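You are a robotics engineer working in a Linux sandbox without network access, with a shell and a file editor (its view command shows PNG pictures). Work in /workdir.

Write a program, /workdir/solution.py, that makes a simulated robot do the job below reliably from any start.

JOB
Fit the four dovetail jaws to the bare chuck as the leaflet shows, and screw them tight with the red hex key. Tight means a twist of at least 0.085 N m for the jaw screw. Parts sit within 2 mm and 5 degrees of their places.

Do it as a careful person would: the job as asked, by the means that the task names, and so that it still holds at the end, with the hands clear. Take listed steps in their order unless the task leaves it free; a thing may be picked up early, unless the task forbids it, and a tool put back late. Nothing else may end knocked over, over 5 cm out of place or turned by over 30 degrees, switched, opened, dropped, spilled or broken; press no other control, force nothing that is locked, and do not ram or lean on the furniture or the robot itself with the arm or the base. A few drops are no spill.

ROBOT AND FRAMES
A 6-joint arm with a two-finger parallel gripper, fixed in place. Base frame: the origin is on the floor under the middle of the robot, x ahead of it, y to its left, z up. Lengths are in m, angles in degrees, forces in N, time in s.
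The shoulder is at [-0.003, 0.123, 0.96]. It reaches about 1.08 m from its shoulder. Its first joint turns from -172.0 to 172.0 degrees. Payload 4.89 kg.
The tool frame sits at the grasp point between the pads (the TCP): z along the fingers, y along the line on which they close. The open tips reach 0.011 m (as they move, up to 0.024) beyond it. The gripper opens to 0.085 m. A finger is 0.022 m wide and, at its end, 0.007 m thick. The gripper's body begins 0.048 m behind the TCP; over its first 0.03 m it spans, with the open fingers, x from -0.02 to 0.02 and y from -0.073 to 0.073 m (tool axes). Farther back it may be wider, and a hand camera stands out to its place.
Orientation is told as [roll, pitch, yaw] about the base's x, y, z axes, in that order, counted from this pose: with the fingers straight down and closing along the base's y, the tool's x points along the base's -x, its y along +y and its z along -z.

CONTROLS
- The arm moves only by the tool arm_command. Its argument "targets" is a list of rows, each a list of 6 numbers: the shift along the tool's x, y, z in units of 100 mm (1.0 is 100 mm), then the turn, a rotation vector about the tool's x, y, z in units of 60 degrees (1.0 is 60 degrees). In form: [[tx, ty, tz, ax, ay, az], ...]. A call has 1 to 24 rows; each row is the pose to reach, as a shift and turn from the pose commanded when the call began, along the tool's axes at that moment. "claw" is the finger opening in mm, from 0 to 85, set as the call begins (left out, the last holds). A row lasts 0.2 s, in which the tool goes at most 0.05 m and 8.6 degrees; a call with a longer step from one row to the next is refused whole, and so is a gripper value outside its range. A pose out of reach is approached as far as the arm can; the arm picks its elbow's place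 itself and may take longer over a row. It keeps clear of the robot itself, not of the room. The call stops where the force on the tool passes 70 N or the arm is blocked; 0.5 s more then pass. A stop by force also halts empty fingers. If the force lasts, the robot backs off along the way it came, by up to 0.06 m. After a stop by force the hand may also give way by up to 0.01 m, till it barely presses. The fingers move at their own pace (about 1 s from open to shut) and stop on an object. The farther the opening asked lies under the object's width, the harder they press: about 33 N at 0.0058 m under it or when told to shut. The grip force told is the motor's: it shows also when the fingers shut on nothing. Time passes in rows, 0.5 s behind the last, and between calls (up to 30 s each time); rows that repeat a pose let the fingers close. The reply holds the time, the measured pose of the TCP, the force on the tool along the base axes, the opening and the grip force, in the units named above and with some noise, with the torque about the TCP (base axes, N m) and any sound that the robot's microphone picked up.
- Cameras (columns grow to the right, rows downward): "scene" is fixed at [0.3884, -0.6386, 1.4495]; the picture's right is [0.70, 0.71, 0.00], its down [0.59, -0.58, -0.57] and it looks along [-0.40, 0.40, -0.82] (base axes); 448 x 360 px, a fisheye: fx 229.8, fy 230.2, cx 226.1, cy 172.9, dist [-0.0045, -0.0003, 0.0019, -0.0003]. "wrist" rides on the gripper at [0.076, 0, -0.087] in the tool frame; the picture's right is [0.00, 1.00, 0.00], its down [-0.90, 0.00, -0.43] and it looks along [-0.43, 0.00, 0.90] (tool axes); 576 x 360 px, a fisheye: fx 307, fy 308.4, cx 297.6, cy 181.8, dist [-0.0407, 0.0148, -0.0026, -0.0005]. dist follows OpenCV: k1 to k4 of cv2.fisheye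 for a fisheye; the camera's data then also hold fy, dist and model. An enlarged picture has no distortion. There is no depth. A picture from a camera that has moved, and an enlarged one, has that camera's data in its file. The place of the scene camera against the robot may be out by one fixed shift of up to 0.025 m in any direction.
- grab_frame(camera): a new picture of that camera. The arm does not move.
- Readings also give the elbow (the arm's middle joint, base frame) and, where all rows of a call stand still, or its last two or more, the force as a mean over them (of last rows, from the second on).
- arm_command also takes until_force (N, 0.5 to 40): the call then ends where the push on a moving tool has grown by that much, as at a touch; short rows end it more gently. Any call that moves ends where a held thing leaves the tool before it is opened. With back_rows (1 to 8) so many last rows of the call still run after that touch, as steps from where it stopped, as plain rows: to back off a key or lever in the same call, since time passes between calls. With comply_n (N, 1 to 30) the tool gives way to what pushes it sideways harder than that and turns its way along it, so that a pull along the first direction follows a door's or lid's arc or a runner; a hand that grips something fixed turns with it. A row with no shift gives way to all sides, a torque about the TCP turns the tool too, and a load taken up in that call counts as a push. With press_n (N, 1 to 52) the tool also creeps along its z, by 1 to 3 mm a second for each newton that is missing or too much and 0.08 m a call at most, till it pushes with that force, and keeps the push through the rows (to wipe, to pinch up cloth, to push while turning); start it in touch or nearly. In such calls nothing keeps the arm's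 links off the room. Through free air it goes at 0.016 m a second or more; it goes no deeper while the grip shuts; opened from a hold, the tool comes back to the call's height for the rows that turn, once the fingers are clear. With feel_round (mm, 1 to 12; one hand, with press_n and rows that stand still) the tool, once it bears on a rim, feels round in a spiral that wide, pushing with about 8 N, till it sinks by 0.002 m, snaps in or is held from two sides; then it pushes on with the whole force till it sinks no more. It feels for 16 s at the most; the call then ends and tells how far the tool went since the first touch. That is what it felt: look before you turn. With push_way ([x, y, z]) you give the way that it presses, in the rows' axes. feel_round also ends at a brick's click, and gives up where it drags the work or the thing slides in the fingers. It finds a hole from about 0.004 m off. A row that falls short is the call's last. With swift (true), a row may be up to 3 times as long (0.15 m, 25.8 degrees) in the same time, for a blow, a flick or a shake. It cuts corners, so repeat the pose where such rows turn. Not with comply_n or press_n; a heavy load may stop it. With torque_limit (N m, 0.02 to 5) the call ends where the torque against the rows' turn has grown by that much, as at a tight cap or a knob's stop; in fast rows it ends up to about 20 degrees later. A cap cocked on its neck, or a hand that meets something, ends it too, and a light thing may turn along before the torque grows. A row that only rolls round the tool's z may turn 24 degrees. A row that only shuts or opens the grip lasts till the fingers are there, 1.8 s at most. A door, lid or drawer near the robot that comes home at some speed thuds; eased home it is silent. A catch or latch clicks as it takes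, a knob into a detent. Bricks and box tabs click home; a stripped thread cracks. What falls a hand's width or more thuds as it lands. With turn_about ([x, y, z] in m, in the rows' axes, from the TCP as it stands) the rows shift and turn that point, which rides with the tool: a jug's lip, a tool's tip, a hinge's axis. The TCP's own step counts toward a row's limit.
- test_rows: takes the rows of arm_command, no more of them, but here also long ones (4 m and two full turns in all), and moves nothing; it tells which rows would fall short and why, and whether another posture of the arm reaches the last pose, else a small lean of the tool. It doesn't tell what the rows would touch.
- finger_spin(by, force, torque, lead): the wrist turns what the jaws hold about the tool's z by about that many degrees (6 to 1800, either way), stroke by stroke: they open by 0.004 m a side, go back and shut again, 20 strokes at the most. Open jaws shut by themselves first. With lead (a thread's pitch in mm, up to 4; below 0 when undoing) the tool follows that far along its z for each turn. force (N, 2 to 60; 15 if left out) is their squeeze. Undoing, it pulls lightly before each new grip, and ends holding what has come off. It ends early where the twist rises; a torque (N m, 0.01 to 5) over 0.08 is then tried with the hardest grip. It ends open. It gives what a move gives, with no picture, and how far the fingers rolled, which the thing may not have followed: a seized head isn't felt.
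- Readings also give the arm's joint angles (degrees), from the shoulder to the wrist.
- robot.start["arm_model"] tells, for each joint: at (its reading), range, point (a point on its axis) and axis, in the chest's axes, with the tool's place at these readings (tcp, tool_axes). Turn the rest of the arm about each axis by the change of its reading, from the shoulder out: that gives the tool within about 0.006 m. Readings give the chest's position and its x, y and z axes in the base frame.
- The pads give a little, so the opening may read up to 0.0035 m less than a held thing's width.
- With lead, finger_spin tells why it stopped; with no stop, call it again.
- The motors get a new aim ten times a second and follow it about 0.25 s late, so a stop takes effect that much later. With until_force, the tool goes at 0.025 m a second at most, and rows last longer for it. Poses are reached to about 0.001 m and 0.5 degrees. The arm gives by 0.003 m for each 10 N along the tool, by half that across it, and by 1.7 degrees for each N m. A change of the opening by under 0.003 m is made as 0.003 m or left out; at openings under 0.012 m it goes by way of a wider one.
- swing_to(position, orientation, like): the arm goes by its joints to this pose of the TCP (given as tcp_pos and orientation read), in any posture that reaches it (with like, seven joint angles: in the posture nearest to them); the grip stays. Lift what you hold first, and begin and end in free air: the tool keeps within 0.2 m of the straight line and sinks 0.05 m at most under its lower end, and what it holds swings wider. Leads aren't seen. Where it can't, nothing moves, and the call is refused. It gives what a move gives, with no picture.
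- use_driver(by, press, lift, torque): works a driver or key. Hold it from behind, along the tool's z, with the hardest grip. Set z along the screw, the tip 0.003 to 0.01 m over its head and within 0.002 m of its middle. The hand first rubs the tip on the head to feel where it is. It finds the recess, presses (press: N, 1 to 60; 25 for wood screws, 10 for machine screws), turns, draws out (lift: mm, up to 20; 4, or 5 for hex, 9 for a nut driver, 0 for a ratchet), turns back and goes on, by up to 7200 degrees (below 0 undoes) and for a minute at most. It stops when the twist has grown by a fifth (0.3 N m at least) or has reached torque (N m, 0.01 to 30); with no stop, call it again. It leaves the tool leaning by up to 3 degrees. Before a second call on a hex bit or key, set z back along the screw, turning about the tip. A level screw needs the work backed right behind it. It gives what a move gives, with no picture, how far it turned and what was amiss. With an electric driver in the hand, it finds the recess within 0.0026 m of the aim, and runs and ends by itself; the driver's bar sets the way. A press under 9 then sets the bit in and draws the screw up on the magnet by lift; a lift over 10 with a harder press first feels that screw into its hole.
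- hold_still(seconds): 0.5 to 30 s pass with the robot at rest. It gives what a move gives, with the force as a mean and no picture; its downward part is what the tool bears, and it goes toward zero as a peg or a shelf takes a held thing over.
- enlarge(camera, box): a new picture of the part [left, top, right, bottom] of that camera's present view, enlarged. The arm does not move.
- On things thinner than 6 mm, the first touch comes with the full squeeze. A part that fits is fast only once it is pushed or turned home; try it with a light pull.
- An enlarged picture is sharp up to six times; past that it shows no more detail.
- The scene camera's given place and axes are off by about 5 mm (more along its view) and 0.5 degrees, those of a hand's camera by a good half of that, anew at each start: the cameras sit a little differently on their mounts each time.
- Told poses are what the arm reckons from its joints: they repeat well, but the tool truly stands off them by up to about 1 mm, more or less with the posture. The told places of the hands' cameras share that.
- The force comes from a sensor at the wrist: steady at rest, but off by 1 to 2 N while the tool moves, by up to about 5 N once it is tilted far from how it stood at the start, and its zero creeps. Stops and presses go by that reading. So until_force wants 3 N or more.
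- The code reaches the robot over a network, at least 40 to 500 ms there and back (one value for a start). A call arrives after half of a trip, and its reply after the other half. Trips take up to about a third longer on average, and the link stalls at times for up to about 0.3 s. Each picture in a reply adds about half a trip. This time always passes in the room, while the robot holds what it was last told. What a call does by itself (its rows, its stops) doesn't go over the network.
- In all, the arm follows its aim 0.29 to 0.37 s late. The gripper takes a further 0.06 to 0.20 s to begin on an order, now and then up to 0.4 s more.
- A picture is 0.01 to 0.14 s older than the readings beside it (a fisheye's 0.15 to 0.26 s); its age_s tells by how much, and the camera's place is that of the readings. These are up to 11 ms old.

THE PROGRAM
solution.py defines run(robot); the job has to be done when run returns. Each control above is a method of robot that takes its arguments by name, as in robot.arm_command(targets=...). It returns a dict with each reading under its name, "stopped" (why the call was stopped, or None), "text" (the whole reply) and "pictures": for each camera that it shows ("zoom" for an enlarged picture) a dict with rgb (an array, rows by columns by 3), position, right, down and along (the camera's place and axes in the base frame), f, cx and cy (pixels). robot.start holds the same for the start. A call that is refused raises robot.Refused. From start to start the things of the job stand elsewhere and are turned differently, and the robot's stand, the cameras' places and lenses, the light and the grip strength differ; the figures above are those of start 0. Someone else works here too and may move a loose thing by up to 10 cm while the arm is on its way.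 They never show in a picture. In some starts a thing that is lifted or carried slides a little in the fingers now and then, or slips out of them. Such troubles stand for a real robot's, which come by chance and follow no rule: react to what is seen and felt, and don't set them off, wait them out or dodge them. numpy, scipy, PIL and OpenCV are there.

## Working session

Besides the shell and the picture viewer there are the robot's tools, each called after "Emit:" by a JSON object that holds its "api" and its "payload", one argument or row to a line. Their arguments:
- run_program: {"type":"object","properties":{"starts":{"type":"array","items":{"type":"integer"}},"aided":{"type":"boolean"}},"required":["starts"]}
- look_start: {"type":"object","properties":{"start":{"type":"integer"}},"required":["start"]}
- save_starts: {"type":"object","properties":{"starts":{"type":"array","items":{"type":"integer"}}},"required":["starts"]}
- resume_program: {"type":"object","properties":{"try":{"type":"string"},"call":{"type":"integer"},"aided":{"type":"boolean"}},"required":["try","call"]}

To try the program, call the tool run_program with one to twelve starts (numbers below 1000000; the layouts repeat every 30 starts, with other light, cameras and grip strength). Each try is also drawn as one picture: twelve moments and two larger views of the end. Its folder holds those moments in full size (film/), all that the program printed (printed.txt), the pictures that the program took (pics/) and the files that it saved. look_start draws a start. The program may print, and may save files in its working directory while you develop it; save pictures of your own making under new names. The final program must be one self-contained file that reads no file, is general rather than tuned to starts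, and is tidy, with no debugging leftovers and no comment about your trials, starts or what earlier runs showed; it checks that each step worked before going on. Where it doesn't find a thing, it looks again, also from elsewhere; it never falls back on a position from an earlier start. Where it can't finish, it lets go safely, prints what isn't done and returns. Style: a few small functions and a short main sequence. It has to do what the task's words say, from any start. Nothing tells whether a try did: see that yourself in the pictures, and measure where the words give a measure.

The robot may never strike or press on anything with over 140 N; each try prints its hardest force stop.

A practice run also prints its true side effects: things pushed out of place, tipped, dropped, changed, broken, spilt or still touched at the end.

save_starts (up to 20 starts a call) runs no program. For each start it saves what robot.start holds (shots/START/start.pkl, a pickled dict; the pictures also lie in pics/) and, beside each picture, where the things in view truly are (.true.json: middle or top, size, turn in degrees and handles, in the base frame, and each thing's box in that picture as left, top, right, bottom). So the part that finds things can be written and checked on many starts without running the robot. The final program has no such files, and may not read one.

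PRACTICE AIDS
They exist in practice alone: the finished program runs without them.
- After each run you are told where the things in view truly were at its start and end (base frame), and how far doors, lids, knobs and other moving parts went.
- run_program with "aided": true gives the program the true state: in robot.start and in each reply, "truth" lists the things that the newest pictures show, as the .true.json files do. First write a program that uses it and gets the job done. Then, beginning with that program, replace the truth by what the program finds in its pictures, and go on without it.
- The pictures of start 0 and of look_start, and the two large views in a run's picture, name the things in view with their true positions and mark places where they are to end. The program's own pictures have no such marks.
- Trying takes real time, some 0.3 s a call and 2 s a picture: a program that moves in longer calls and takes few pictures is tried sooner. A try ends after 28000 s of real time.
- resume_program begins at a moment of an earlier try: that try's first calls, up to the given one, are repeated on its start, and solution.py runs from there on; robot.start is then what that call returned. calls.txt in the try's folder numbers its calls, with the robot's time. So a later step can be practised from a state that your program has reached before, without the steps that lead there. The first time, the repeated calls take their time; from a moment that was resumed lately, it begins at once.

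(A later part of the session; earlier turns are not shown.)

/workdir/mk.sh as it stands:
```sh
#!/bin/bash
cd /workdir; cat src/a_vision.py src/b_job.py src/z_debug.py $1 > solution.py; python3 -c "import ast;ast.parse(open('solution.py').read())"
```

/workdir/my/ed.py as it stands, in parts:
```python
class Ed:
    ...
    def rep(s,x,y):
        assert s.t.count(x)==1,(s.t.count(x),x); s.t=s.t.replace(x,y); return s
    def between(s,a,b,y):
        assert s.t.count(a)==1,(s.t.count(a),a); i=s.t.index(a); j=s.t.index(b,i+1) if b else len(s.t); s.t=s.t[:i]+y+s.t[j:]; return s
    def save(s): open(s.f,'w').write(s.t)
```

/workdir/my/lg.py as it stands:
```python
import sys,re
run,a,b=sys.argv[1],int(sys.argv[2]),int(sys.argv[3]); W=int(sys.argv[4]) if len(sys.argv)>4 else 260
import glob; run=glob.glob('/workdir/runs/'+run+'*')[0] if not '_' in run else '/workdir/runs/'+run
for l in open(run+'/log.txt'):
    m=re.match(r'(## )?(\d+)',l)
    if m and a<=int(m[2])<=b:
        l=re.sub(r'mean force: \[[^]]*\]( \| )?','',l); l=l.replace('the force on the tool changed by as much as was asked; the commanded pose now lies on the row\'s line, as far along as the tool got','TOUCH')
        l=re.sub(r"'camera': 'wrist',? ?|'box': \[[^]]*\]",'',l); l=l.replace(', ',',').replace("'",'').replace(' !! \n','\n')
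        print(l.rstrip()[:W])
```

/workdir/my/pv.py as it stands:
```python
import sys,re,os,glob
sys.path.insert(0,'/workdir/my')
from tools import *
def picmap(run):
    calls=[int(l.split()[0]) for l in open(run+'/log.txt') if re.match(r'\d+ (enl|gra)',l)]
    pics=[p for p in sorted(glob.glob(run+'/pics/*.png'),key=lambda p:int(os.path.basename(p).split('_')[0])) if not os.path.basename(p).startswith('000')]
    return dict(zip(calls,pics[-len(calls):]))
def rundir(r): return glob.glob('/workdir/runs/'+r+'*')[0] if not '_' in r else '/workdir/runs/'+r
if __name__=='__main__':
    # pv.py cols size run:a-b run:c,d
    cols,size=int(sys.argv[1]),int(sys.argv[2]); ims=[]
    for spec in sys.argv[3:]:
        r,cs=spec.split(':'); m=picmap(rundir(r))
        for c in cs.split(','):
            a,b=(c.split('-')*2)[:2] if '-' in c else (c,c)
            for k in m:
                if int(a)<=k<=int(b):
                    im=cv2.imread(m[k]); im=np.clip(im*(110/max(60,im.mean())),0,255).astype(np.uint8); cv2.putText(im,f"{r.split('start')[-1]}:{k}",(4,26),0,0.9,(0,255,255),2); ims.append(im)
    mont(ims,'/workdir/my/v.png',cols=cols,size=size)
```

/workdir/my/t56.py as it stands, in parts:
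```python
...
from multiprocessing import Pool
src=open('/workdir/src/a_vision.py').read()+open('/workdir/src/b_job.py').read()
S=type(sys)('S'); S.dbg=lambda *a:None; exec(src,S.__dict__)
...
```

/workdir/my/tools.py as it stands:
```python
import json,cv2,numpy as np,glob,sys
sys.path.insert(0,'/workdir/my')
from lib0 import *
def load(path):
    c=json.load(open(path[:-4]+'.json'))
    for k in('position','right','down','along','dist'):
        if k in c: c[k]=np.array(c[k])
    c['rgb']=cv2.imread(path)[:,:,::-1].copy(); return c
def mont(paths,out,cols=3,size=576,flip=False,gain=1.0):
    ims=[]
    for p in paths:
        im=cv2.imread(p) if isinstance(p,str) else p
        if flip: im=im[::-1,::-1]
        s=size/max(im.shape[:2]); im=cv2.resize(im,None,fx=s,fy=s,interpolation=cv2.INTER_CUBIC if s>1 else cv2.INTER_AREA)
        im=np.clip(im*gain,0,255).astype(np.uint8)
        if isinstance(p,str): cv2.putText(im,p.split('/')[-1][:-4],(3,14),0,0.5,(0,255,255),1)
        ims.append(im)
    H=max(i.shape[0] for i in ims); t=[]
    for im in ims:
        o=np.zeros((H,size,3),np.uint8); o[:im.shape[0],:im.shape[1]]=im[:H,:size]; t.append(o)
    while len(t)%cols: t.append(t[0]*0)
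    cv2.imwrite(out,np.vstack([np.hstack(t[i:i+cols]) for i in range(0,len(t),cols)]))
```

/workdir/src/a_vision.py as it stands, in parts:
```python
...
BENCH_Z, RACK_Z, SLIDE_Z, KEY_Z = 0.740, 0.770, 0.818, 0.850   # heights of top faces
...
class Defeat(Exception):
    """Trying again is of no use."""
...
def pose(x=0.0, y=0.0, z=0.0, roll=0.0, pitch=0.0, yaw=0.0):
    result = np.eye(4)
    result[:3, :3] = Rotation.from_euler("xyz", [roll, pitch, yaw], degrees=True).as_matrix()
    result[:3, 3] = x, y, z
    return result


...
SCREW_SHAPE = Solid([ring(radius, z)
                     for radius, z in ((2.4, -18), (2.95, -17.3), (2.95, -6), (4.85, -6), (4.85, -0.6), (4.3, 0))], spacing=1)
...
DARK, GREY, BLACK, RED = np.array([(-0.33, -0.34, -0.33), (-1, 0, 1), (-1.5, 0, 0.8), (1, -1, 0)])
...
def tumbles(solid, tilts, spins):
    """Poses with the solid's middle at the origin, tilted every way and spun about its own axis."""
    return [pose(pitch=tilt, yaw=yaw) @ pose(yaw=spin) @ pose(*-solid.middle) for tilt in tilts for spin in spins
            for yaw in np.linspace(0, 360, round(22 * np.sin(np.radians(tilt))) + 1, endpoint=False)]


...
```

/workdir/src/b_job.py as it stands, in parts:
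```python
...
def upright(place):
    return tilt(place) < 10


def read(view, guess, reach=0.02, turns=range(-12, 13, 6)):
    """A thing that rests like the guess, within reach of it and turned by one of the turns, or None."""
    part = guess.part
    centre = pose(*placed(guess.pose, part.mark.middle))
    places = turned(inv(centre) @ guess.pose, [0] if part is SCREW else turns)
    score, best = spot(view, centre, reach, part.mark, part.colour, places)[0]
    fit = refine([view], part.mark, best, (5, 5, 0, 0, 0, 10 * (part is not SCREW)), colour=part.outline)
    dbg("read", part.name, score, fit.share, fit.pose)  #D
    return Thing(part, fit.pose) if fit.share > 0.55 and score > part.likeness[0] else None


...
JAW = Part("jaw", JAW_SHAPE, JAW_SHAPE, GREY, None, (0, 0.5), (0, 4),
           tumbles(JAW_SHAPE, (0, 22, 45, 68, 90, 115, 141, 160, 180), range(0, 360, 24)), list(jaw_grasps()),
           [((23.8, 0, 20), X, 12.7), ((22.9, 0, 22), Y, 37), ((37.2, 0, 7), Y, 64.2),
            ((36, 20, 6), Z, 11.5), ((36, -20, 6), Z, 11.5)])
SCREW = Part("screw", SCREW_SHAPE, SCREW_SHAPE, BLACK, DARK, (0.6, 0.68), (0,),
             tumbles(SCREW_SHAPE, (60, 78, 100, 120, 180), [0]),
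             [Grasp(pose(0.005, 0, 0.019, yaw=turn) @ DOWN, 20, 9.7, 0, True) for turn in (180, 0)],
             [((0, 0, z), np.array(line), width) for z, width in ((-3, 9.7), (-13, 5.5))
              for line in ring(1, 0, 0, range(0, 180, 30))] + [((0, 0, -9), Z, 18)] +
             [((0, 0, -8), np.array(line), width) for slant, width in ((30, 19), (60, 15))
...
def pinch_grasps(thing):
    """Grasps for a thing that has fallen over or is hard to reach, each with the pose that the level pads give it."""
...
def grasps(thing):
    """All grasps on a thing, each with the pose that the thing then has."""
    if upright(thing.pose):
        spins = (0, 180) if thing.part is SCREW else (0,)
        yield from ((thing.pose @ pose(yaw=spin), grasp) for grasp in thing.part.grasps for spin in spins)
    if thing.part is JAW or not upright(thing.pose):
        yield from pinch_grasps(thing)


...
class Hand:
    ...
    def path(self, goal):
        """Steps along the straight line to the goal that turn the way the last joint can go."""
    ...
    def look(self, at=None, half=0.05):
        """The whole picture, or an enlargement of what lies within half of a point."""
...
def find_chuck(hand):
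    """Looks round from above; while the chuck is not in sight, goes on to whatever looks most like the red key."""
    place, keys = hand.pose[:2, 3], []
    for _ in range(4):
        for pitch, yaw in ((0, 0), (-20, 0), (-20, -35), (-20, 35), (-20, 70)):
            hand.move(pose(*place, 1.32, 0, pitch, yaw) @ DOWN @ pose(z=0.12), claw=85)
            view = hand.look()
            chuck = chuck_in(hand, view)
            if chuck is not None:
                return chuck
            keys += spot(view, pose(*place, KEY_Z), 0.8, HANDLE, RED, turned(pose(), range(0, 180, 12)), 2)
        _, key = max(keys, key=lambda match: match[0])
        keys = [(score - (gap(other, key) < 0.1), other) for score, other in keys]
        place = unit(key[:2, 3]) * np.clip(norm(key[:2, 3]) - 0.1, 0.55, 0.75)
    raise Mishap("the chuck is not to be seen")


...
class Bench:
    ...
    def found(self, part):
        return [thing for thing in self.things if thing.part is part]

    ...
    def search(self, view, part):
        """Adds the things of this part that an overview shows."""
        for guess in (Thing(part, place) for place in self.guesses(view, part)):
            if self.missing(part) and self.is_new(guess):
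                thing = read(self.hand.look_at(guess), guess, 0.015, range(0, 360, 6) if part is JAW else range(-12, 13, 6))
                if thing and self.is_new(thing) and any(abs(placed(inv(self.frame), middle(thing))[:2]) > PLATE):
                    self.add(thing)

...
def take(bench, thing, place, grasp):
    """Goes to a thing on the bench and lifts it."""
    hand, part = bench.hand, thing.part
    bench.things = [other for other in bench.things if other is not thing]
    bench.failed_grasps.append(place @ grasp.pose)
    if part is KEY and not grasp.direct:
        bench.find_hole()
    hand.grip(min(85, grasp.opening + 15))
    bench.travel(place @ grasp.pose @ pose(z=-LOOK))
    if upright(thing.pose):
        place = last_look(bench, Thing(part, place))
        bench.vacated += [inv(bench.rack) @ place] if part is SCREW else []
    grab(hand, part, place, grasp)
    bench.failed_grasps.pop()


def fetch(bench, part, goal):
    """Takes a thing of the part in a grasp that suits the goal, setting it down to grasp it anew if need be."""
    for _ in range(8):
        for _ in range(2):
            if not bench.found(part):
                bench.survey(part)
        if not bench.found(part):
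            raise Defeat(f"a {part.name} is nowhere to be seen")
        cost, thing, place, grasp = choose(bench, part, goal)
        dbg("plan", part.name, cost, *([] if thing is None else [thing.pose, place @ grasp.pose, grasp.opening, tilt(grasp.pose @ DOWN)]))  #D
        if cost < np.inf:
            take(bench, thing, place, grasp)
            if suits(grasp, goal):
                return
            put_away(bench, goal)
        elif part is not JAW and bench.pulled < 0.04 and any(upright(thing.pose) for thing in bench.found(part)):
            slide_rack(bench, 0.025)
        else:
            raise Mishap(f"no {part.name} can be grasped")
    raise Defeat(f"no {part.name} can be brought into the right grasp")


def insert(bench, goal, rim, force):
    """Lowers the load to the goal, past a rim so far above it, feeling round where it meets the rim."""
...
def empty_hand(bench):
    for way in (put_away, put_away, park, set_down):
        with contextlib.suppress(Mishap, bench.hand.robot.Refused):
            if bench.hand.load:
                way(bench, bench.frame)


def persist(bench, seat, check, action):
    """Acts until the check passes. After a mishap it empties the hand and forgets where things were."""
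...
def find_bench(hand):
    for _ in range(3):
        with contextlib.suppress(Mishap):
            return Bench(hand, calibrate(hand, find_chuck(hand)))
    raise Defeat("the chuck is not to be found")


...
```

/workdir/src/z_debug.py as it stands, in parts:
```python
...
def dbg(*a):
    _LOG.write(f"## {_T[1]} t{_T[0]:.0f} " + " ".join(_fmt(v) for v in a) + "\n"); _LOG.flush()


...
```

```bash
cd /workdir; python3 - <<'E'
import sys; sys.path.insert(0,'my')
from ed import Ed
e=Ed('b_job.py')
e.rep('''    """Looks round from above; while the chuck is not in sight, goes on to whatever looks most like the red key."""
    place, keys = hand.pose[:2, 3], []
''','''    """Looks round from above, far enough out for the elbow to clear the robot's body.
    While the chuck is not in sight, goes on to whatever looks most like the red key."""
    place, keys = (max(0.42, hand.pose[0, 3]), hand.pose[1, 3]), []
''')
e.save()
E
cat my/t55.py | head -30; python3 my/t55.py 035 | cut -c1-220; cat my/test_screws.py
```

```text
import re,glob,sys,numpy as np
for f in sorted(glob.glob(f'runs/{sys.argv[1]}*/log.txt')):
    print('=====',f.split('/')[1]); L=open(f).read().split('\n'); chuck=None; line=''; on=False; ns=0
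    for i,l in enumerate(L):
        m=re.match(r'## (\d+) t\d+ (\w+) ?(.*)',l)
        if not m: continue
        n,k,r=m.groups()
        if k=='calibrate': chuck=np.array(re.search(r'<([^>]*)>',r)[1].split(),float)[:3]/1000
        if k=='DROP':
            on=True; p=np.array(re.search(r'<([^>]*)>',r)[1].split(),float)[:3]/1000; seen=set()
            for q in L[i:i+75]:
                if re.match(r'\d+ (enl|gra)',q): seen|={(a,t) for a,t in re.findall(r'screw (\[[^]]*\]) y\S+ t(\d+)',q) if int(t)>12 or abs(eval(a)[2]-0.774)>0.001 and abs(eval(a)[2]-0.827)>0.001}
            print(line); line=f"{n} DROP at {np.round((p-chuck)*1000)[:2]} z{p[2]:.3f} -> "+' '.join(f"{np.round((np.array(eval(a))-chuck*[1,1,0])*1000).astype(int)}t{t}" for a,t in list(seen)[:2])+' :'
        elif on:
            if k=='study': ns+=1; continue
            if k in('hunt','plan','park','MISHAP','DEFEAT','STEP','UNGRASPABLE','stuck') and ns: line+=f' s{ns}'; ns=0
            if k=='hunt': line+=f' H{r.split()[0][0]}'
            if k=='plan': line+=f' P{r.split()[1][:4].rstrip(".")}'
            if k=='park': line+=' park'
            if k=='MISHAP' and 'thing slipped' not in r: line+=f' !{n}'+r.split()[-1]
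            if k in('DEFEAT','STEP','UNGRASPABLE','stuck'): line+=' '+k[:4]
    print(re.sub(r'(( s\d+ Hs)+ UNGR Pinf !\d+grasped){3,}',' ...loop',line)[:420])
===== 035_start80

182 DROP at [ -0. -39.] z0.885 -> [-21 -87 744]t78 [ -33 -145  828]t0 : STEP P1.77
212 DROP at [-22. -83.] z0.885 -> [-20 -87 744]t78 [-21 -87 744]t78 : s1 Hs P48.5 !262screw s1 Hs P41.3 park s1 Hs P21.9 P1.77 STEP P1.77
438 DROP at [ -55. -114.] z0.885 -> [ -23 -111  744]t78 : s20 P1.77 STEP s40 DEFE
===== 035_start81

203 DROP at [  33. -121.] z0.885 -> [  35 -105  799]t78 [  35 -105  744]t78 : s1 Hs P28.4 park s1 Hs P26.7 park s1 Hs P26.1 park s1 Hs P22.0 P1.84 STEP P1.85
478 DROP at [   8. -102.] z0.886 -> [   4 -103  744]t78 [   4 -103  799]t78 : s1 Hs P31.1 park s1 Hs P27.9 P1.84 STEP P1.86
656 DROP at [  3. -94.] z0.886 -> [ -1 -96 744]t78 : s1 Hs P28.6 stuc stuc stuc !733in park s1 Hs P21.6 P1.86 STEP P1.87
865 DROP at [ -68. -151.] z0.885 -> [ -71 -133  744]t78 : s2 Hs P27.8 P1.87 STEP
===== 035_start83

221 DROP at [  28. -103.] z0.886 -> [  28 -103  749]t0 [  28 -103  804]t1 : s1 Hs P26.6 s1 Hs P26.6 P1.84 STEP P1.85
400 DROP at [   5. -110.] z0.886 -> [   5 -110  804]t0 [   5 -110  749]t1 : s1 Hs P38.2 park s1 Hs P22.4 P1.85 STEP P1.85
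573 DROP at [  8. -68.] z0.885 -> [ 33 -94 744]t78 : s1 Hs P28.7 P1.85 STEP P1.86
695 DROP at [-48. -35.] z0.884 -> [-188   25  744]t78 [-188   24  744]t78 : s1 Hs P22.2 P1.86 STEP
===== 035_start85

268 DROP at [  -4. -114.] z0.886 -> [   0 -109  749]t0 [  -4 -111  749]t0 : s1 Hs P40.3 !314screw s1 Hs P41.7 !361screw s1 Hs P51.3 !409screw s1 Hs P37.4 park !460fingers s1 Hs P20.7 P1.84 STEP P1.85
575 DROP at [-19. -37.] z0.885 -> [-33 -78 750]t83 [-34 -80 744]t78 : s20 P1.85 STEP P1.86
785 DROP at [-118. -156.] z0.885 -> [-34 -80 744]t78 [-39 -99 744]t78 : s1 Hs s19 P28.5 park s2 Hs s18 Hd P21.9 s2 Hs UNGR P1.86 STEP UNGR Pinf !1252grasped s22 Hs UNGR Pinf !1475grasped
===== 035_start86

===== 035_start87

434 DROP at [ -1. -39.] z0.869 -> [  3  -1 817]t78 [ -81 -144  829]t0 : STEP P1.81
469 DROP at [-21.  -7.] z0.885 -> [  3  -1 817]t78 : s20 P1.81 STEP P1.81
678 DROP at [-52. -60.] z0.886 -> [-19 -70 752]t76 [  3  -1 817]t78 : s40 DEFE
===== 035_start88

188 DROP at [ -0. -40.] z0.869 -> [  1 -38 827]t18 : s20 P1.79 stuc stuc stuc !377in s20 P1.79 stuc stuc stuc !577in DEFE
===== 035_start89

216 DROP at [-14. -91.] z0.885 -> [-11 -81 749]t3 [-11 -81 749]t1 : s20 Hd P27.1 !389screw s1 Hs P31.8 park s1 Hs P24.4 P1.79 STEP P1.79
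571 DROP at [-49. -84.] z0.885 -> [-46 -79 749]t0 [-46 -80 749]t2 : s20 Hd P25.5 P1.79 stuc stuc stuc !817in P1.79 stuc stuc stuc !883in P1.79 stuc stuc stuc !950in P1.79 stuc stuc stuc !1017in DEFE


# ---- practice drop test: lets go of a carried thing somewhere on its way
_DROP = dict(left=None)
_send = Hand.send


def _dropping_send(self, steps, **options):
    if self.load and _DROP["left"] is not None:
        length = norm(steps[-1][:3, 3])
        if length > _DROP["left"] or "until_force" in options:
            k = 0 if "until_force" in options else sum(norm(s[:3, 3]) < _DROP["left"] for s in steps)
            if k: _send(self, steps[:k])
            rest = [inv(steps[k - 1]) @ s for s in steps[k:k + 3]] if k else [np.eye(4)] if "until_force" in options else steps[:3]
            thing, self.load, _DROP["left"] = Thing(self.load.part, self.pose @ self.load.pose), None, None
            _send(self, rest, claw=min(85, self.grasp.opening + 15))
            dbg("DROP", thing.part.name, thing.pose)
            raise Mishap("the thing slipped out of the fingers")
        _DROP["left"] -= length
    return _send(self, steps, **options)


Hand.send = _dropping_send


def _run(robot):
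    rng = np.random.default_rng(int(abs(robot.start["tcp_pos"][0]) * 1e4 + abs(robot.start["tcp_pos"][1]) * 1e6))
    bench = find_bench(Hand(robot))
    _CAP[0] = 1500
    def step(seat, check, action, drop):
        _DROP["left"] = rng.uniform(0.15, 0.28) if drop else None
        save_state(bench, action.__name__ + (seat.name if seat else ""))
        first = _T[1]
        def capped(bench, seat):
            if _T[1] > first + 420: raise Defeat("practice cap")
            return action(bench, seat)
        try:
            persist(bench, seat, check, capped)
            dbg("STEP OK", action.__name__, drop)
            return True
        except Defeat as d:
            dbg("DEFEAT", action.__name__, d)
            empty_hand(bench)
    for seat in bench.seats:
        if not step(seat, jaw_is_fitted, fit_jaw, False): return
    for seat in bench.seats:
        # hide the screws still in the rack once one has been dropped, so that the dropped one is fetched
        _DROP["seat"] = seat
        if not step(seat, screw_is_set, set_screw, True):
            _DROP["lost"] = _DROP.get("lost", 0) + 1
            break


_choose = choose


def choose(bench, part, goal):
    keep = bench.things
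    fallen = [t for t in bench.found(part) if not (upright(t.pose) and any(gap(t.pose, b) < 0.006 for b in bench.bushes()))]
    if part is SCREW and fallen:
        plans = []
        for thing in fallen:
            for place, grasp in grasps(thing):
                failures = sum(distance(place @ grasp.pose, failed) < 0.012 for failed in bench.failed_grasps)
                cost = bench.awkwardness(place @ grasp.pose, grasp.opening, thing) + grasp.cost
                plans.append((cost + 3 * (not suits(grasp, goal)) + 2 * failures, thing, place, grasp))
        best = min(plans, key=lambda plan: plan[0], default=(np.inf, None, None, None))
        if best[0] < np.inf: return best
        dbg("UNGRASPABLE", fallen[0].pose)
    return _choose(bench, part, goal)
```

```bash
cd /workdir; grep '^##' runs/035_start89/log.txt | grep -v study | awk '$2>=555 && $2<=890' | cut -c1-190
```

```text
## 556 t1284 inspect left 0.943 <0.2 -0.5 0.0 0.0 0.0 0.4> 0.180
## 556 t1284 plan screw 1.797 <600.5 -84.9 783.0 0.0 0.0 167.0> <605.3 -86.1 802.0 180.0 0.0 167.0> 20 0.000
## 560 t1291 read screw 0.783 0.875 <600.7 -85.8 783.0 0.0 0.0 -13.0>
## 568 t1304 measure screw (0.830 0.830) <-0.7 0.1 0.3 0.1 0.0 -0.1>
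## 571 t1310 DROP screw <630.2 -10.0 884.7 0.0 0.1 26.8>
## 571 t1310 MISHAP the thing slipped out of the fingers
## 574 t1315 inspect left 0.951 <-0.0 -0.4 0.0 0.0 0.0 0.5> 0.164
## 578 t1321 read key 0.897 0.903 <697.2 -107.1 850.0 0.0 0.0 77.0>
## 579 t1321 read screw 0.582 0.792 <510.9 -64.1 783.0 0.0 0.0 167.0>
## 580 t1321 read screw 0.757 0.867 <555.7 -74.4 783.0 0.0 0.0 167.0>
## 581 t1321 read screw 0.446 0.508 <601.9 -80.5 783.0 0.0 0.0 167.0>
## 582 t1321 read screw 0.419 0.459 <645.9 -90.4 783.0 0.0 0.0 167.0>
## 586 t1328 read screw 0.727 0.852 <510.2 -64.1 783.0 0.0 0.0 167.0>
## 587 t1328 read screw 0.355 0.185 <601.2 -74.9 783.0 0.0 0.0 167.0>
## 588 t1328 read screw 0.365 0.182 <642.5 -83.1 783.0 0.0 0.0 167.0>
## 592 t1333 read screw 0.390 0.303 <601.0 -71.5 783.0 0.0 0.0 167.0>
## 593 t1333 read screw 0.397 0.269 <644.4 -81.6 783.0 0.0 0.0 167.0>
## 597 t1339 read screw 0.535 0.639 <602.0 -82.9 783.0 0.0 0.0 167.0>
## 598 t1339 read screw 0.513 0.556 <646.3 -93.1 783.0 0.0 0.0 167.0>
## 602 t1343 read screw 0.340 0.274 <598.8 -82.3 783.0 0.0 0.0 167.0>
## 603 t1343 read screw 0.308 0.431 <642.1 -93.2 783.0 0.0 0.0 167.0>
## 737 t1828 hunt doubtful <629.7 -7.0 757.1 -5.0 53.2 -146.9>
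## 737 t1828 plan screw 25.569 <629.7 -7.0 757.1 -5.0 53.2 -146.9> <619.2 -14.8 770.3 -180.0 30.0 -142.9> 21.700 23.319
## 750 t1867 measure screw (0.660 0.660) <0.8 0.0 0.8 0.1 -1.0 -0.1>
## 750 t1867 homes (0.058 0.123 0.180 0.257) 24.360
## 756 t1878 measure screw (0.800 0.800) <1.4 0.1 0.8 0.1 -1.3 -0.1>
## 763 t1890 touch screw (0.762 1.165 -2.815)
## 764 t1892 felt (0.836 1.143 -2.884)
## 772 t1904 read key 0.904 0.896 <697.4 -107.1 850.0 0.0 0.0 77.0>
## 773 t1904 read screw 0.493 0.610 <519.7 -54.7 783.0 0.0 0.0 167.0>
## 774 t1904 read screw 0.756 0.817 <555.8 -74.4 783.0 0.0 0.0 167.0>
## 775 t1904 read screw 0.501 0.500 <599.6 -85.0 783.0 0.0 0.0 167.0>
## 776 t1904 read screw 0.412 0.410 <645.9 -90.6 783.0 0.0 0.0 167.0>
## 780 t1911 read screw 0.728 0.852 <510.3 -64.2 783.0 0.0 0.0 167.0>
## 781 t1911 read screw 0.515 0.462 <599.8 -85.5 783.0 0.0 0.0 167.0>
## 782 t1911 read screw 0.361 0.197 <642.3 -83.4 783.0 0.0 0.0 167.0>
## 786 t1916 read screw 0.460 0.493 <600.1 -84.8 783.0 0.0 0.0 167.0>
## 787 t1916 read screw 0.403 0.254 <644.6 -81.4 783.0 0.0 0.0 167.0>
## 791 t1922 read screw 0.644 0.833 <600.0 -85.3 783.0 0.0 0.0 167.0>
## 791 t1922 plan screw 1.797 <600.0 -85.3 783.0 0.0 0.0 167.0> <604.9 -86.4 802.0 180.0 0.0 167.0> 20 0.000
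## 795 t1929 read screw 0.623 0.661 <599.8 -86.0 783.0 0.0 0.0 -13.0>
## 803 t1941 measure screw (0.500 0.500) <0.1 0.0 0.3 0.1 0.2 -0.2>
## 806 t1947 measure screw (0.710 0.710) <-0.0 0.1 0.0 0.1 0.3 -0.2>
## 808 t1952 stuck (-0.084 0.788 14.262)
## 810 t1953 measure screw (0.650 0.650) <-0.2 0.1 -0.5 0.1 0.4 -0.2>
## 812 t1957 stuck (0.086 0.206 14.205)
## 814 t1959 measure screw (0.670 0.670) <-0.4 0.2 -0.5 0.1 0.4 -0.2>
## 816 t1963 stuck (0.313 0.294 13.699)
## 817 t1965 MISHAP the screw did not go in
## 818 t1965 homes (0.030 0.031 0.033 0.033) 0.422
## 821 t1971 measure screw (0.610 0.610) <-0.4 0.2 -0.3 0.1 0.4 -0.2>
## 827 t1981 touch screw (-0.172 0.164 -3.797)
## 828 t1983 felt (0.156 0.303 -5.298)
## 833 t1992 inspect left 0.939 <0.3 -0.6 0.0 0.0 0.0 0.5> 0.164
## 837 t1998 read key 0.911 0.890 <697.6 -107.1 850.0 0.0 0.0 77.0>
## 838 t1998 read screw 0.487 0.492 <520.2 -54.3 783.0 0.0 0.0 167.0>
## 839 t1998 read screw 0.756 0.833 <556.0 -74.5 783.0 0.0 0.0 167.0>
## 840 t1998 read screw 0.439 0.617 <601.7 -80.8 783.0 0.0 0.0 167.0>
## 841 t1998 read screw 0.492 0.532 <645.1 -95.6 783.0 0.0 0.0 167.0>
## 845 t2005 read screw 0.725 0.852 <510.4 -63.9 783.0 0.0 0.0 167.0>
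## 846 t2005 read screw 0.362 0.200 <599.9 -73.2 783.0 0.0 0.0 167.0>
## 847 t2005 read screw 0.550 0.433 <644.5 -95.8 783.0 0.0 0.0 167.0>
## 851 t2010 read screw 0.394 0.288 <601.3 -71.3 783.0 0.0 0.0 167.0>
## 852 t2010 read screw 0.473 0.485 <645.2 -95.4 783.0 0.0 0.0 167.0>
## 856 t2015 read screw 0.538 0.694 <602.2 -83.0 783.0 0.0 0.0 167.0>
## 857 t2015 read screw 0.621 0.694 <644.9 -95.7 783.0 0.0 0.0 167.0>
## 857 t2015 plan screw 1.795 <644.9 -95.7 783.0 0.0 0.0 167.0> <649.8 -96.8 802.0 180.0 0.0 167.0> 20 0.000
## 861 t2023 read screw 0.631 0.596 <644.7 -96.4 783.0 0.0 0.0 -13.0>
## 869 t2036 measure screw (0.520 0.520) <0.4 0.0 -0.4 0.1 0.0 -0.2>
## 872 t2042 measure screw (0.730 0.730) <0.2 0.2 -1.3 0.1 0.1 -0.2>
## 874 t2046 stuck (-0.733 0.193 14.335)
## 876 t2048 measure screw (0.710 0.710) <-0.0 0.2 -1.4 0.1 0.0 -0.2>
## 878 t2052 stuck (0.254 -0.281 13.771)
## 880 t2054 measure screw (0.670 0.670) <-0.2 0.2 -1.4 0.1 0.1 -0.2>
## 882 t2058 stuck (-0.290 -0.526 13.636)
## 883 t2059 MISHAP the screw did not go in
## 884 t2059 homes (0.030 0.030 0.031 0.033) 0.115
## 887 t2066 measure screw (0.640 0.640) <-0.3 0.2 -1.2 0.1 0.3 -0.2>
```

```bash
cd /workdir; python3 my/pv.py 4 320 035_start89:750,756,791,795,803,806,861,872; python3 my/lg.py 035_start89 744 808 200 | grep -v '^##' | grep -E "^(74[4-9]|75[0-6]|76[0-9]|79[5-9]|80[0-8])" | cut -c1-260
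```

```text
744 arm {n: 2} t1857.8 p[0.6071,-0.0243,0.7964] o[0.1,-29.8,37.0] F[-1.2,-0.6,-0.2] T[0.08,-0.11,0.06] w0.0216 g0.2 j6 -62.8
745 arm {n: 2} t1859.4 p[0.6071,-0.0243,0.7964] o[0.1,-29.8,37.0] F[-1.4,-0.7,0.2] T[0.07,-0.1,0.06] w0.0216 g0.1 j6 -62.8
746 arm {n: 2} t1860.8 p[0.6074,-0.0233,0.7965] o[0.1,-29.8,37.0] F[-1.4,-0.8,-0.6] T[0.12,-0.14,0.05] w0.0216 g0.0 j6 -62.7
747 arm {until_force: 8,n: 3} t1863.4 p[0.6197,-0.0154,0.7704] o[0.0,-29.8,37.0] F[-1.0,-0.8,-0.4] T[0.1,-0.1,0.08] w0.0216 g0.1 j6 -60.9
748 arm {claw: 0,n: 1} t1865.2 p[0.6197,-0.0155,0.7703] o[0.1,-29.8,37.0] F[-1.1,-0.9,0.1] T[0.1,-0.09,0.09] w0.0096 g34.7 j6 -60.9
749 arm {n: 4} t1867.1 p[0.6194,-0.015,0.8255] o[-0.1,-29.9,37.0] F[-1.1,-0.5,-0.8] T[0.09,-0.12,0.04] w0.0096 g34.8 j6 -60.8
750 enl {} jaw [0.648,0.075,0.829] y-180.0 t0 z[0.815,0.842]; jaw [0.68,0.042,0.829] y-90.0 t0 z[0.815,0.842]; jaw [0.68,0.107,0.829] y90.0 t0 z[0.815,0.842]; jaw [0.713,0.075,0.829] y0.0 t0 z[0.815,0
751 arm {n: 3} t1869.4 p[0.6189,-0.0142,0.905] o[-0.1,-29.9,37.0] F[-1.1,0.1,-0.7] T[0.02,-0.13,0.01] w0.0096 g34.8 j6 -60.7
752 arm {n: 6} t1871.6 p[0.6198,-0.0158,0.9045] o[-0.4,0.2,37.1] F[-0.4,0.3,-0.1] T[-0.04,-0.06,0.01] w0.0096 g34.6 j6 -52.4
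753 arm {n: 8} t1874.3 p[0.6044,-0.0868,0.9048] o[0.2,0.1,-13.2] F[-0.2,0.5,-0.4] T[-0.11,-0.06,0.0] w0.0096 g34.6 j6 -9.9
754 arm {n: 5} t1876.4 p[0.6041,-0.0862,0.905] o[-0.1,24.5,-13.3] F[0.9,0.4,0.2] T[-0.11,0.08,-0.01] w0.0096 g35.2 j6 -7.4
755 arm {n: 3} t1878.1 p[0.6044,-0.0868,0.8539] o[0.1,24.1,-13.2] F[0.0,0.2,1.0] T[-0.08,-0.11,-0.03] w0.0096 g35.0 j6 -7.7
756 enl {} jaw [0.648,0.075,0.829] y-180.0 t0 z[0.815,0.842]; jaw [0.68,0.042,0.829] y-90.0 t0 z[0.815,0.842]; jaw [0.68,0.107,0.829] y90.0 t0 z[0.815,0.842]; jaw [0.713,0.075,0.829] y0.0 t0 z[0.815,0
760 arm {n: 2} t1885.2 p[0.6042,-0.0869,0.8172] o[0.4,24.7,-13.1] F[0.3,-0.9,0.2] T[0.07,-0.01,-0.1] w0.0096 g34.5 j6 -7.8
761 arm {n: 2} t1886.7 p[0.605,-0.0868,0.8158] o[0.4,24.7,-13.1] F[0.4,-0.4,0.6] T[-0.01,0.0,-0.07] w0.0096 g34.6 j6 -7.8
762 arm {n: 2} t1888.1 p[0.6051,-0.0868,0.8171] o[0.4,24.7,-13.1] F[0.4,-1.0,0.7] T[0.07,-0.03,-0.09] w0.0096 g34.3 j6 -7.8
763 arm {until_force: 4,n: 2} t1890.0 p[0.6041,-0.0881,0.8047] o[0.4,24.7,-13.1] F[0.0,0.7,0.8] T[-0.13,-0.03,-0.01] w0.0096 g34.4 j6 -7.9 !! stopped in row 2: TOUCH
764 arm {press_n: 5,push_way: [-0.41786707380107685,-0.006342532070140718,0.9084860378232925],n: 4} t1891.9 p[0.6042,-0.0881,0.8046] o[0.4,24.8,-13.1] F[-0.7,0.8,5.4] T[-0.09,0.06,-0.01] w0.0096 g34.9
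765 arm {claw: 18.7,n: 1} t1893.9 p[0.6042,-0.088,0.8045] o[0.4,24.7,-13.1] F[0.3,0.0,0.3] T[-0.06,-0.03,-0.04] w0.0188 g0.1 j6 -7.9
766 arm {n: 4} t1895.8 p[0.625,-0.0927,0.8477] o[0.4,24.7,-13.1] F[0.0,0.0,0.3] T[-0.06,-0.05,-0.06] w0.0188 g0.1 j6 -7.7
767 arm {n: 3} t1897.4 p[0.6247,-0.0927,0.9053] o[0.4,24.7,-13.1] F[-0.1,0.0,-0.1] T[-0.02,-0.02,-0.06] w0.0188 g0.1 j6 -7.7
768 arm {n: 5} t1899.5 p[0.6252,-0.0928,0.9045] o[0.1,0.2,-13.3] F[-0.3,0.5,-1.3] T[-0.09,-0.05,0.02] w0.0188 g0.0 j6 -9.6
769 arm {n: 9} t1902.3 p[0.6782,0.1042,1.1] o[-0.2,-0.1,-0.1] F[-0.2,0.2,-1.0] T[-0.06,-0.05,0.01] w0.0188 g0.1 j6 -2.6
795 enl {} jaw [0.648,0.075,0.829] y-180.0 t0 z[0.815,0.842]; jaw [0.68,0.042,0.829] y-90.0 t0 z[0.815,0.842]; jaw [0.68,0.107,0.829] y90.0 t0 z[0.815,0.842]; jaw [0.713,0.075,0.829] y0.0 t0 z[0.815,0
796 arm {claw: 20,n: 3} t1930.8 p[0.605,-0.0868,0.8318] o[0.1,-0.2,-13.2] F[-0.2,0.3,0.1] T[-0.06,-0.07,0.02] w0.02 g0.0 j6 -9.9
797 arm {n: 2} t1932.3 p[0.6049,-0.0867,0.8318] o[0.1,-0.2,-13.2] F[-0.8,0.2,0.6] T[-0.05,-0.13,0.02] w0.02 g0.0 j6 -9.9
798 arm {n: 2} t1933.7 p[0.6043,-0.0872,0.8327] o[0.1,-0.2,-13.2] F[0.0,-0.5,-0.6] T[0.05,-0.02,0.01] w0.02 g0.0 j6 -10.0
799 arm {n: 2} t1935.2 p[0.6043,-0.0877,0.8317] o[0.1,-0.2,-13.2] F[-0.1,-0.7,-0.5] T[0.08,-0.02,0.0] w0.02 g0.0 j6 -10.0
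800 arm {until_force: 8,n: 3} t1937.6 p[0.6047,-0.0872,0.8022] o[0.1,-0.2,-13.2] F[0.3,0.4,-0.3] T[-0.09,0.02,0.02] w0.02 g0.1 j6 -10.0
801 arm {claw: 0,n: 1} t1939.3 p[0.6048,-0.0872,0.8023] o[0.1,-0.2,-13.2] F[0.0,0.3,-0.1] T[-0.04,-0.02,0.02] w0.0096 g34.7 j6 -10.0
802 arm {n: 4} t1941.2 p[0.6054,-0.0865,0.8575] o[-0.1,0.1,-13.2] F[-0.4,-0.4,-0.9] T[0.04,-0.07,0.0] w0.0096 g34.7 j6 -9.8
803 enl {} jaw [0.648,0.075,0.829] y-180.0 t0 z[0.815,0.842]; jaw [0.68,0.042,0.829] y-90.0 t0 z[0.815,0.842]; jaw [0.68,0.107,0.829] y90.0 t0 z[0.815,0.842]; jaw [0.713,0.075,0.829] y0.0 t0 z[0.815,0
804 arm {n: 3} t1943.5 p[0.6049,-0.0867,0.9049] o[-0.1,0.1,-13.2] F[0.2,-0.2,-0.5] T[0.02,0.0,0.01] w0.0096 g34.9 j6 -9.8
805 arm {n: 14} t1947.4 p[0.6792,0.1188,0.9033] o[0.1,-0.4,90.2] F[0.1,0.2,-0.3] T[-0.04,-0.01,0.02] w0.0096 g35.0 j6 -91.8
806 enl {} jaw [0.648,0.075,0.829] y-180.0 t0 z[0.815,0.842]; jaw [0.68,0.042,0.829] y-90.0 t0 z[0.815,0.842]; jaw [0.68,0.107,0.829] y90.0 t0 z[0.815,0.842]; jaw [0.713,0.075,0.829] y0.0 t0 z[0.815,0
807 arm {n: 2} t1949.4 p[0.6792,0.1174,0.8878] o[0.0,-0.3,90.2] F[-0.1,0.2,0.1] T[-0.04,-0.02,0.03] w0.0096 g34.3 j6 -91.8
808 arm {until_force: 4,n: 3} t1951.5 p[0.6803,0.118,0.8693] o[0.0,-0.3,90.2] F[0.1,0.0,-0.1] T[-0.03,0.0,0.02] w0.0096 g34.8 j6 -91.8 !! stopped in row 3: TOUCH
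```

View /workdir/my/v.png

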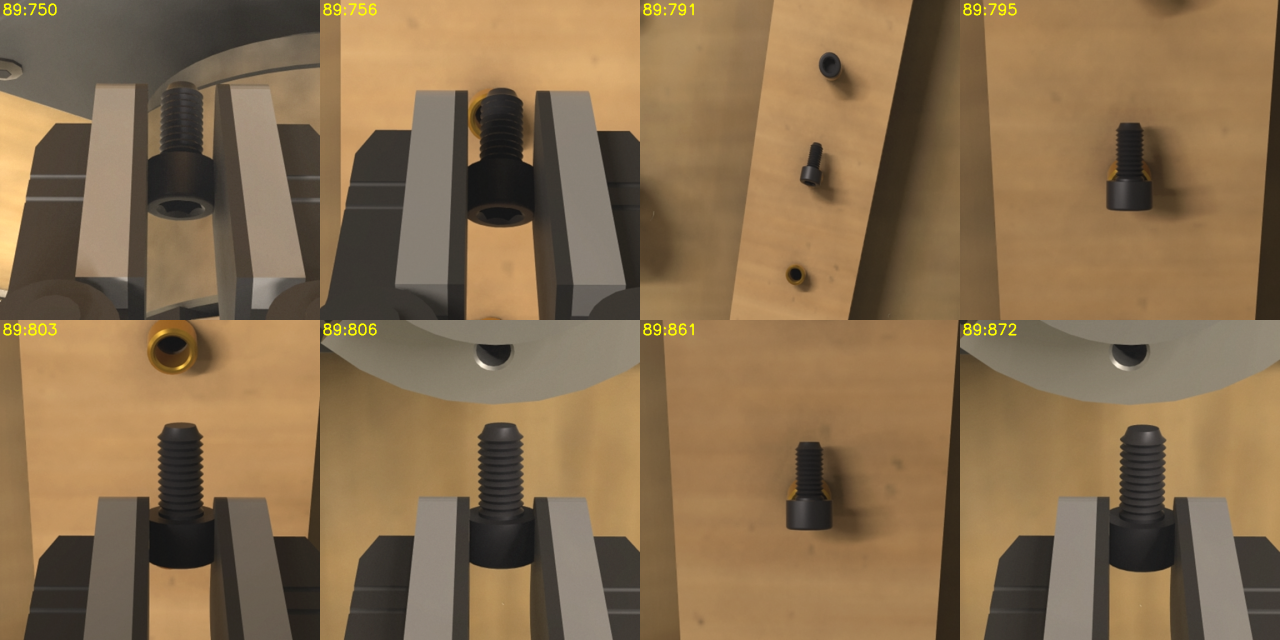

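```bash
cd /workdir; for r in 83 85 89; do echo == $r; grep '^##' runs/035_start$r/log.txt | grep -E "DROP|hunt|study screw 0.(6[5-9]|[7-9])|plan screw [2-9][0-9]" | cut -c1-200 | head -14; done; grep -E "^(5[7-9][0-9]|6[0-2][0-9]) enl" runs/035_start89/log.txt | grep -o "^[0-9]* \|screw \[0.63[^;]*" | tr '\n' ' ' | cut -c1-900
```

```text
== 83
## 221 t371 DROP screw <708.1 -28.5 886.1 0.0 0.1 -38.5>
## 255 t441 study screw 0.836 (0.708 -0.028 0.758) 0.611 <706.0 -29.9 756.8 -4.3 51.4 -150.5> 51.533 0.744
## 255 t441 hunt screw
## 255 t441 plan screw 26.621 <706.0 -29.9 756.8 -4.3 51.4 -150.5> <711.4 -24.1 774.5 -180.0 10.0 -127.7> 21.700 38.379
## 316 t567 study screw 0.875 (0.734 -0.080 0.778) 0.863 <733.2 -88.2 781.1 -0.7 70.7 -96.1> 70.693 0.773
## 316 t567 hunt screw
## 316 t567 plan screw 26.693 <733.2 -88.2 781.1 -0.7 70.7 -96.1> <731.7 -91.6 801.9 180.0 -40.0 73.7> 21.700 27.929
## 400 t716 DROP screw <684.5 -35.1 886.4 -0.1 -0.1 29.0>
## 438 t786 study screw 0.836 (0.685 -0.035 0.756) 0.611 <685.0 -34.9 748.3 175.8 0.6 -172.6> 175.776 0.748
## 438 t786 hunt screw
## 438 t786 plan screw 38.282 <685.0 -34.9 748.3 175.8 0.6 -172.6> <685.0 -35.2 769.6 -180.0 0.0 -82.6> 21.700 175.825
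## 491 t902 study screw 0.872 (0.480 -0.008 0.744) 0.896 <484.2 -0.6 745.8 20.2 76.5 81.4> 77.333 0.739
## 491 t902 hunt screw
## 491 t902 plan screw 22.402 <484.2 -0.6 746.7 20.2 76.5 81.4> <486.7 4.1 764.7 -180.0 -50.0 -118.3> 21.700 27.291
== 85
## 87 t103 hunt jaw
## 268 t408 DROP screw <775.8 -39.4 886.0 0.3 -0.2 -30.3>
## 302 t467 study screw 0.830 (0.776 -0.036 0.757) 0.668 <773.9 -37.4 755.3 -5.6 57.3 -150.2> 57.442 0.744
## 302 t467 hunt screw
## 302 t467 plan screw 40.358 <773.9 -37.4 755.3 -5.6 57.3 -150.2> <777.6 -30.8 769.0 180.0 -10.0 -57.1> 27 32.623
## 350 t557 study screw 0.831 (0.780 -0.033 0.758) 0.643 <780.0 -32.6 748.0 177.6 2.6 176.4> 176.487 0.748
## 350 t557 hunt screw
## 350 t557 plan screw 41.731 <780.0 -32.6 748.0 177.6 2.6 176.4> <775.3 -25.0 781.8 180.0 0.0 116.4> 17.500 179.213
## 397 t649 study screw 0.851 (0.790 -0.029 0.744) 0.729 <797.7 -25.1 743.9 -15.0 80.1 11.6> 80.410 0.738
## 397 t649 hunt screw
## 397 t649 plan screw 51.350 <797.7 -25.1 745.8 -15.0 80.1 11.6> <789.9 -19.7 765.3 180.0 0.0 -85.3> 31 70.400
## 444 t740 study screw 0.808 (0.784 -0.033 0.742) 0.764 <792.6 -31.8 744.9 29.9 73.9 38.1> 76.061 0.738
## 444 t740 hunt screw
## 444 t740 plan screw 37.401 <792.6 -31.8 747.0 29.9 73.9 38.1> <784.2 -35.2 766.4 180.0 -10.0 -82.8> 30 89.986
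== 89
## 216 t386 DROP screw <664.8 -16.4 885.1 -0.0 0.2 -58.7>
## 284 t575 study screw 0.697 (0.698 -0.108 0.783) 0.540 <698.1 -108.8 773.3 179.6 0.4 -179.7> 179.404 0.773
## 298 t624 study screw 0.656 (0.667 -0.007 0.760) 0.582 <664.5 -8.9 757.1 15.1 54.7 -120.0> 56.071 0.745
## 377 t901 hunt doubtful <664.5 -8.9 757.1 15.1 54.7 -120.0>
## 377 t901 plan screw 27.100 <664.5 -8.9 757.1 15.1 54.7 -120.0> <659.5 -14.8 775.7 180.0 -50.0 47.6> 21.700 5.624
## 427 t1017 study screw 0.794 (0.719 -0.054 0.744) 0.732 <716.9 -45.1 747.5 -5.4 75.9 98.2> 75.991 0.740
## 427 t1017 hunt screw
## 427 t1017 plan screw 31.854 <716.9 -45.1 747.5 -5.4 75.9 98.2> <715.4 -38.7 766.2 180.0 -10.0 -76.6> 21.700 65.988
## 483 t1148 study screw 0.867 (0.479 0.075 0.743) 0.693 <474.1 66.0 743.9 20.3 86.1 -95.7> 86.341 0.739
## 483 t1148 hunt screw
## 483 t1148 plan screw 24.495 <474.1 66.0 745.2 20.3 86.1 -95.7> <472.6 62.8 766.7 180.0 -40.0 64.0> 21.700 46.340
## 571 t1310 DROP screw <630.2 -10.0 884.7 0.0 0.1 26.8>
## 737 t1828 hunt doubtful <629.7 -7.0 757.1 -5.0 53.2 -146.9>
## 737 t1828 plan screw 25.569 <629.7 -7.0 757.1 -5.0 53.2 -146.9> <619.2 -14.8 770.3 -180.0 30.0 -142.9> 21.700 23.319
574  screw [0.633, -0.005, 0.749] y-149.0 t0 z[0.74, 0.758] 578  screw [0.633, -0.005, 0.749] y-149.0 t0 z[0.74, 0.758] 579  screw [0.633, -0.005, 0.749] y-149.0 t0 z[0.74, 0.758] 580  screw [0.633, -0.005, 0.749] y-149.0 t0 z[0.74, 0.758] 581  screw [0.633, -0.005, 0.749] y-149.0 t0 z[0.74, 0.758] 582  screw [0.633, -0.005, 0.749] y-149.0 t0 z[0.74, 0.758] 583  screw [0.633, -0.005, 0.749] y-149.0 t0 z[0.74, 0.758] 586  587  588  589  screw [0.633, -0.005, 0.749] y-149.0 t0 z[0.74, 0.758] 592  screw [0.633, -0.005, 0.749] y-149.0 t0 z[0.74, 0.758] 593  screw [0.633, -0.005, 0.749] y-149.0 t0 z[0.74, 0.758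] 594  screw [0.633, -0.005, 0.749] y-149.0 t0 z[0.74, 0.758] 597  598  599  screw [0.633, -0.005, 0.749] y-149.0 t0 z[0.74, 0.758] 602  603  604  screw [0.633, -0.005, 0.749] y-149.0 t0 z[0.74, 0.758] 606  screw [0.633, -0.005, 0.749] y-149.0 t0 z[0.74, 0.758] 608  screw [0.633, -0.005
```

```bash
cd /workdir; python3 - <<'E'
import re,glob,numpy as np
last=[];over=[]
for f in sorted(glob.glob('runs/0[2-3]*/log.txt')):
    L=open(f).read().split('\n'); prev=''; truth={}
    for l in L:
        m=re.match(r'(\d+) (enl|gra) ',l)
        if m: cur=[(np.array(eval(a)),int(t)) for a,t in re.findall(r'screw (\[[^]]*\]) y\S+ t(\d+)',l)]; has='jaw [' in l
        m=re.match(r'## (\d+) t\d+ (\w+) (\w+)? ?(.*)',l)
        if not m: continue
        if m[2]=='read' and m[3]=='screw':
            s,sh=map(float,m[4].split()[:2]); p=np.array(re.search(r'<([^>]*)>',m[4])[1].split(),float)[:2]/1000
            if prev=='plan': last.append((s,sh,f,m[1]))
            elif has:
                ok=any(np.linalg.norm(a[:2]-p)<0.006 and t<8 for a,t in cur); over.append((s,sh,ok,f,m[1]))
        prev=m[2]
a=np.array([x[:2] for x in last]); print(len(a),np.percentile(a[:,0],[0,1,2,5,10,50]),np.percentile(a[:,1],[0,1,2,5,10,50]))
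print(sorted(last)[:10])
t=np.array([x[:2] for x in over if x[2]]); n=np.array([x[:2] for x in over if not x[2]])
print(len(t),np.percentile(t[:,0],[0,1,2,5,10,20,50]),np.percentile(t[:,1],[0,1,2,5,10,20,50]))
print(len(n),np.percentile(n[:,0],[50,90,95,98,99,100]))
print([ (x[0],x[1],x[3][5:16],x[4]) for x in sorted(over,key=lambda x:-x[0]) if not x[2]][:14])
E
```

```text
231 [0.602  0.6571 0.7414 0.7695 0.78   0.808 ] [0.596  0.6697 0.7338 0.786  0.81   0.845 ]
[(0.602, 0.638, 'runs/034_start54/log.txt', '615'), (0.623, 0.661, 'runs/035_start89/log.txt', '795'), (0.631, 0.596, 'runs/035_start89/log.txt', '861'), (0.718, 0.696, 'runs/035_start89/log.txt', '995'), (0.721, 0.768, 'runs/035_start89/log.txt', '928'), (0.755, 0.847, 'runs/027_start72/log.txt', '290'), (0.756, 0.864, 'runs/029_start24/log.txt', '272'), (0.757, 0.883, 'runs/027_start77/log.txt', '333'), (0.765, 0.862, 'runs/025_start65/log.txt', '260'), (0.766, 0.831, 'runs/026_start66/log.txt', '292')]
523 [0.554   0.56922 0.63024 0.6682  0.69    0.7064  0.729  ] [0.273   0.34186 0.706   0.7852  0.806   0.823   0.844  ]
1793 [0.394   0.504   0.525   0.54416 0.57396 0.769  ]
[(0.769, 0.5, '034_start54', '645'), (0.726, 0.611, '035_start89', '991'), (0.71, 0.611, '035_start89', '924'), (0.705, 0.609, '034_start54', '611'), (0.658, 0.5, '034_start54', '639'), (0.658, 0.478, '035_start89', '981'), (0.652, 0.469, '034_start54', '633'), (0.648, 0.318, '027_start71', '402'), (0.644, 0.833, '035_start89', '791'), (0.621, 0.694, '035_start89', '857'), (0.618, 0.516, '034_start54', '605'), (0.607, 0.371, '035_start89', '975'), (0.605, 0.355, '035_start89', '908'), (0.605, 0.358, '035_start89', '914')]
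```

```bash
cd /workdir; python3 - <<'E'
import sys; sys.path.insert(0,'my')
from ed import Ed
e=Ed('b_job.py')
e.rep("BLACK, DARK, (0.6, 0.68), (0,),","BLACK, DARK, (0.66, 0.68), (0,),")
e.rep("tumbles(SCREW_SHAPE, (60, 78, 100, 120, 180), [0])","tumbles(SCREW_SHAPE, (0, 60, 78, 100, 120, 180), [0])")
e.rep('''    if thing.part is JAW or not upright(thing.pose):
        yield from pinch_grasps(thing)''','''    if not in_rack(thing):
        yield from pinch_grasps(thing)''')
e.rep('''def read(view, guess''','''def in_rack(thing):
    return thing.part is not JAW and upright(thing.pose) and thing.pose[2, 3] > RACK_Z


def read(view, guess''')
e.rep('''        bench.vacated += [inv(bench.rack) @ place] if part is SCREW else []
''','''    if part is SCREW and in_rack(thing):
        bench.vacated.append(inv(bench.rack) @ place)
''')
e.rep('''        elif part is not JAW and bench.pulled < 0.04 and any(upright(thing.pose) for thing in bench.found(part)):''',
'''        elif bench.pulled < 0.04 and any(map(in_rack, bench.found(part))):''')
e.save()
E
grep -n "upright(" src/b_job.py; cat my/ed.py
```

```text
6:def upright(place):
11:    return thing.part is not JAW and upright(thing.pose) and thing.pose[2, 3] > RACK_Z
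77:    if upright(thing.pose):
407:        if thing.part is KEY and upright(thing.pose) and (self.rack is None or gap(self.rack, thing.pose) > 0.015):
551:    if upright(thing.pose):
609:        yaw = heading((inv(bench.frame) @ goal)[:, 0]) - heading(rest[:, 0]) if upright(rest) else -heading(-rest[:, 2])
618:                options.append((cost + abs(turn) / (100 if upright(rest) else 30) + abs(tilt(rest) - wanted) / 2, place))
625:    bench.things = bench.things + [Thing(part, place)] if upright(place) else []
769:    return any(upright(key.pose) and abs(wrapped(heading(key.pose[:, 0]) - heading(bench.rack[:, 0]), 180)) < 15
class Ed:
    def __init__(s,f): s.f='/workdir/src/'+f; s.t=open(s.f).read()
    def rep(s,x,y):
        assert s.t.count(x)==1,(s.t.count(x),x); s.t=s.t.replace(x,y); return s
    def between(s,a,b,y):
        assert s.t.count(a)==1,(s.t.count(a),a); i=s.t.index(a); j=s.t.index(b,i+1) if b else len(s.t); s.t=s.t[:i]+y+s.t[j:]; return s
    def save(s): open(s.f,'w').write(s.t)
```

```bash
cd /workdir; python3 - <<'E'
import sys; sys.path.insert(0,'my')
from ed import Ed
e=Ed('b_job.py')
e.between('def persist(','def find_bench(','''def persist(bench, seat, check, action):
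    """Acts until the check passes. After a mishap it empties the hand and forgets where things were."""
    patience = 40
    while patience > 0:
        try:
            if check(bench, seat):
                return
            action(bench, seat)
            patience -= 1
        except Mishap as mishap:
            print(f"Trying again: {mishap}.")
            dbg("MISHAP", mishap)  #D
            bench.hand.look()  #D
            empty_hand(bench)
            bench.things, patience = [], patience - 3
            if bench.hand.load:
                raise Defeat(f"the {bench.hand.load.part.name} cannot be set down") from mishap
    raise Defeat("a step failed again and again")


''')
e.save()
E
./mk.sh my/test_screws.py
```

```text
(no output)
```

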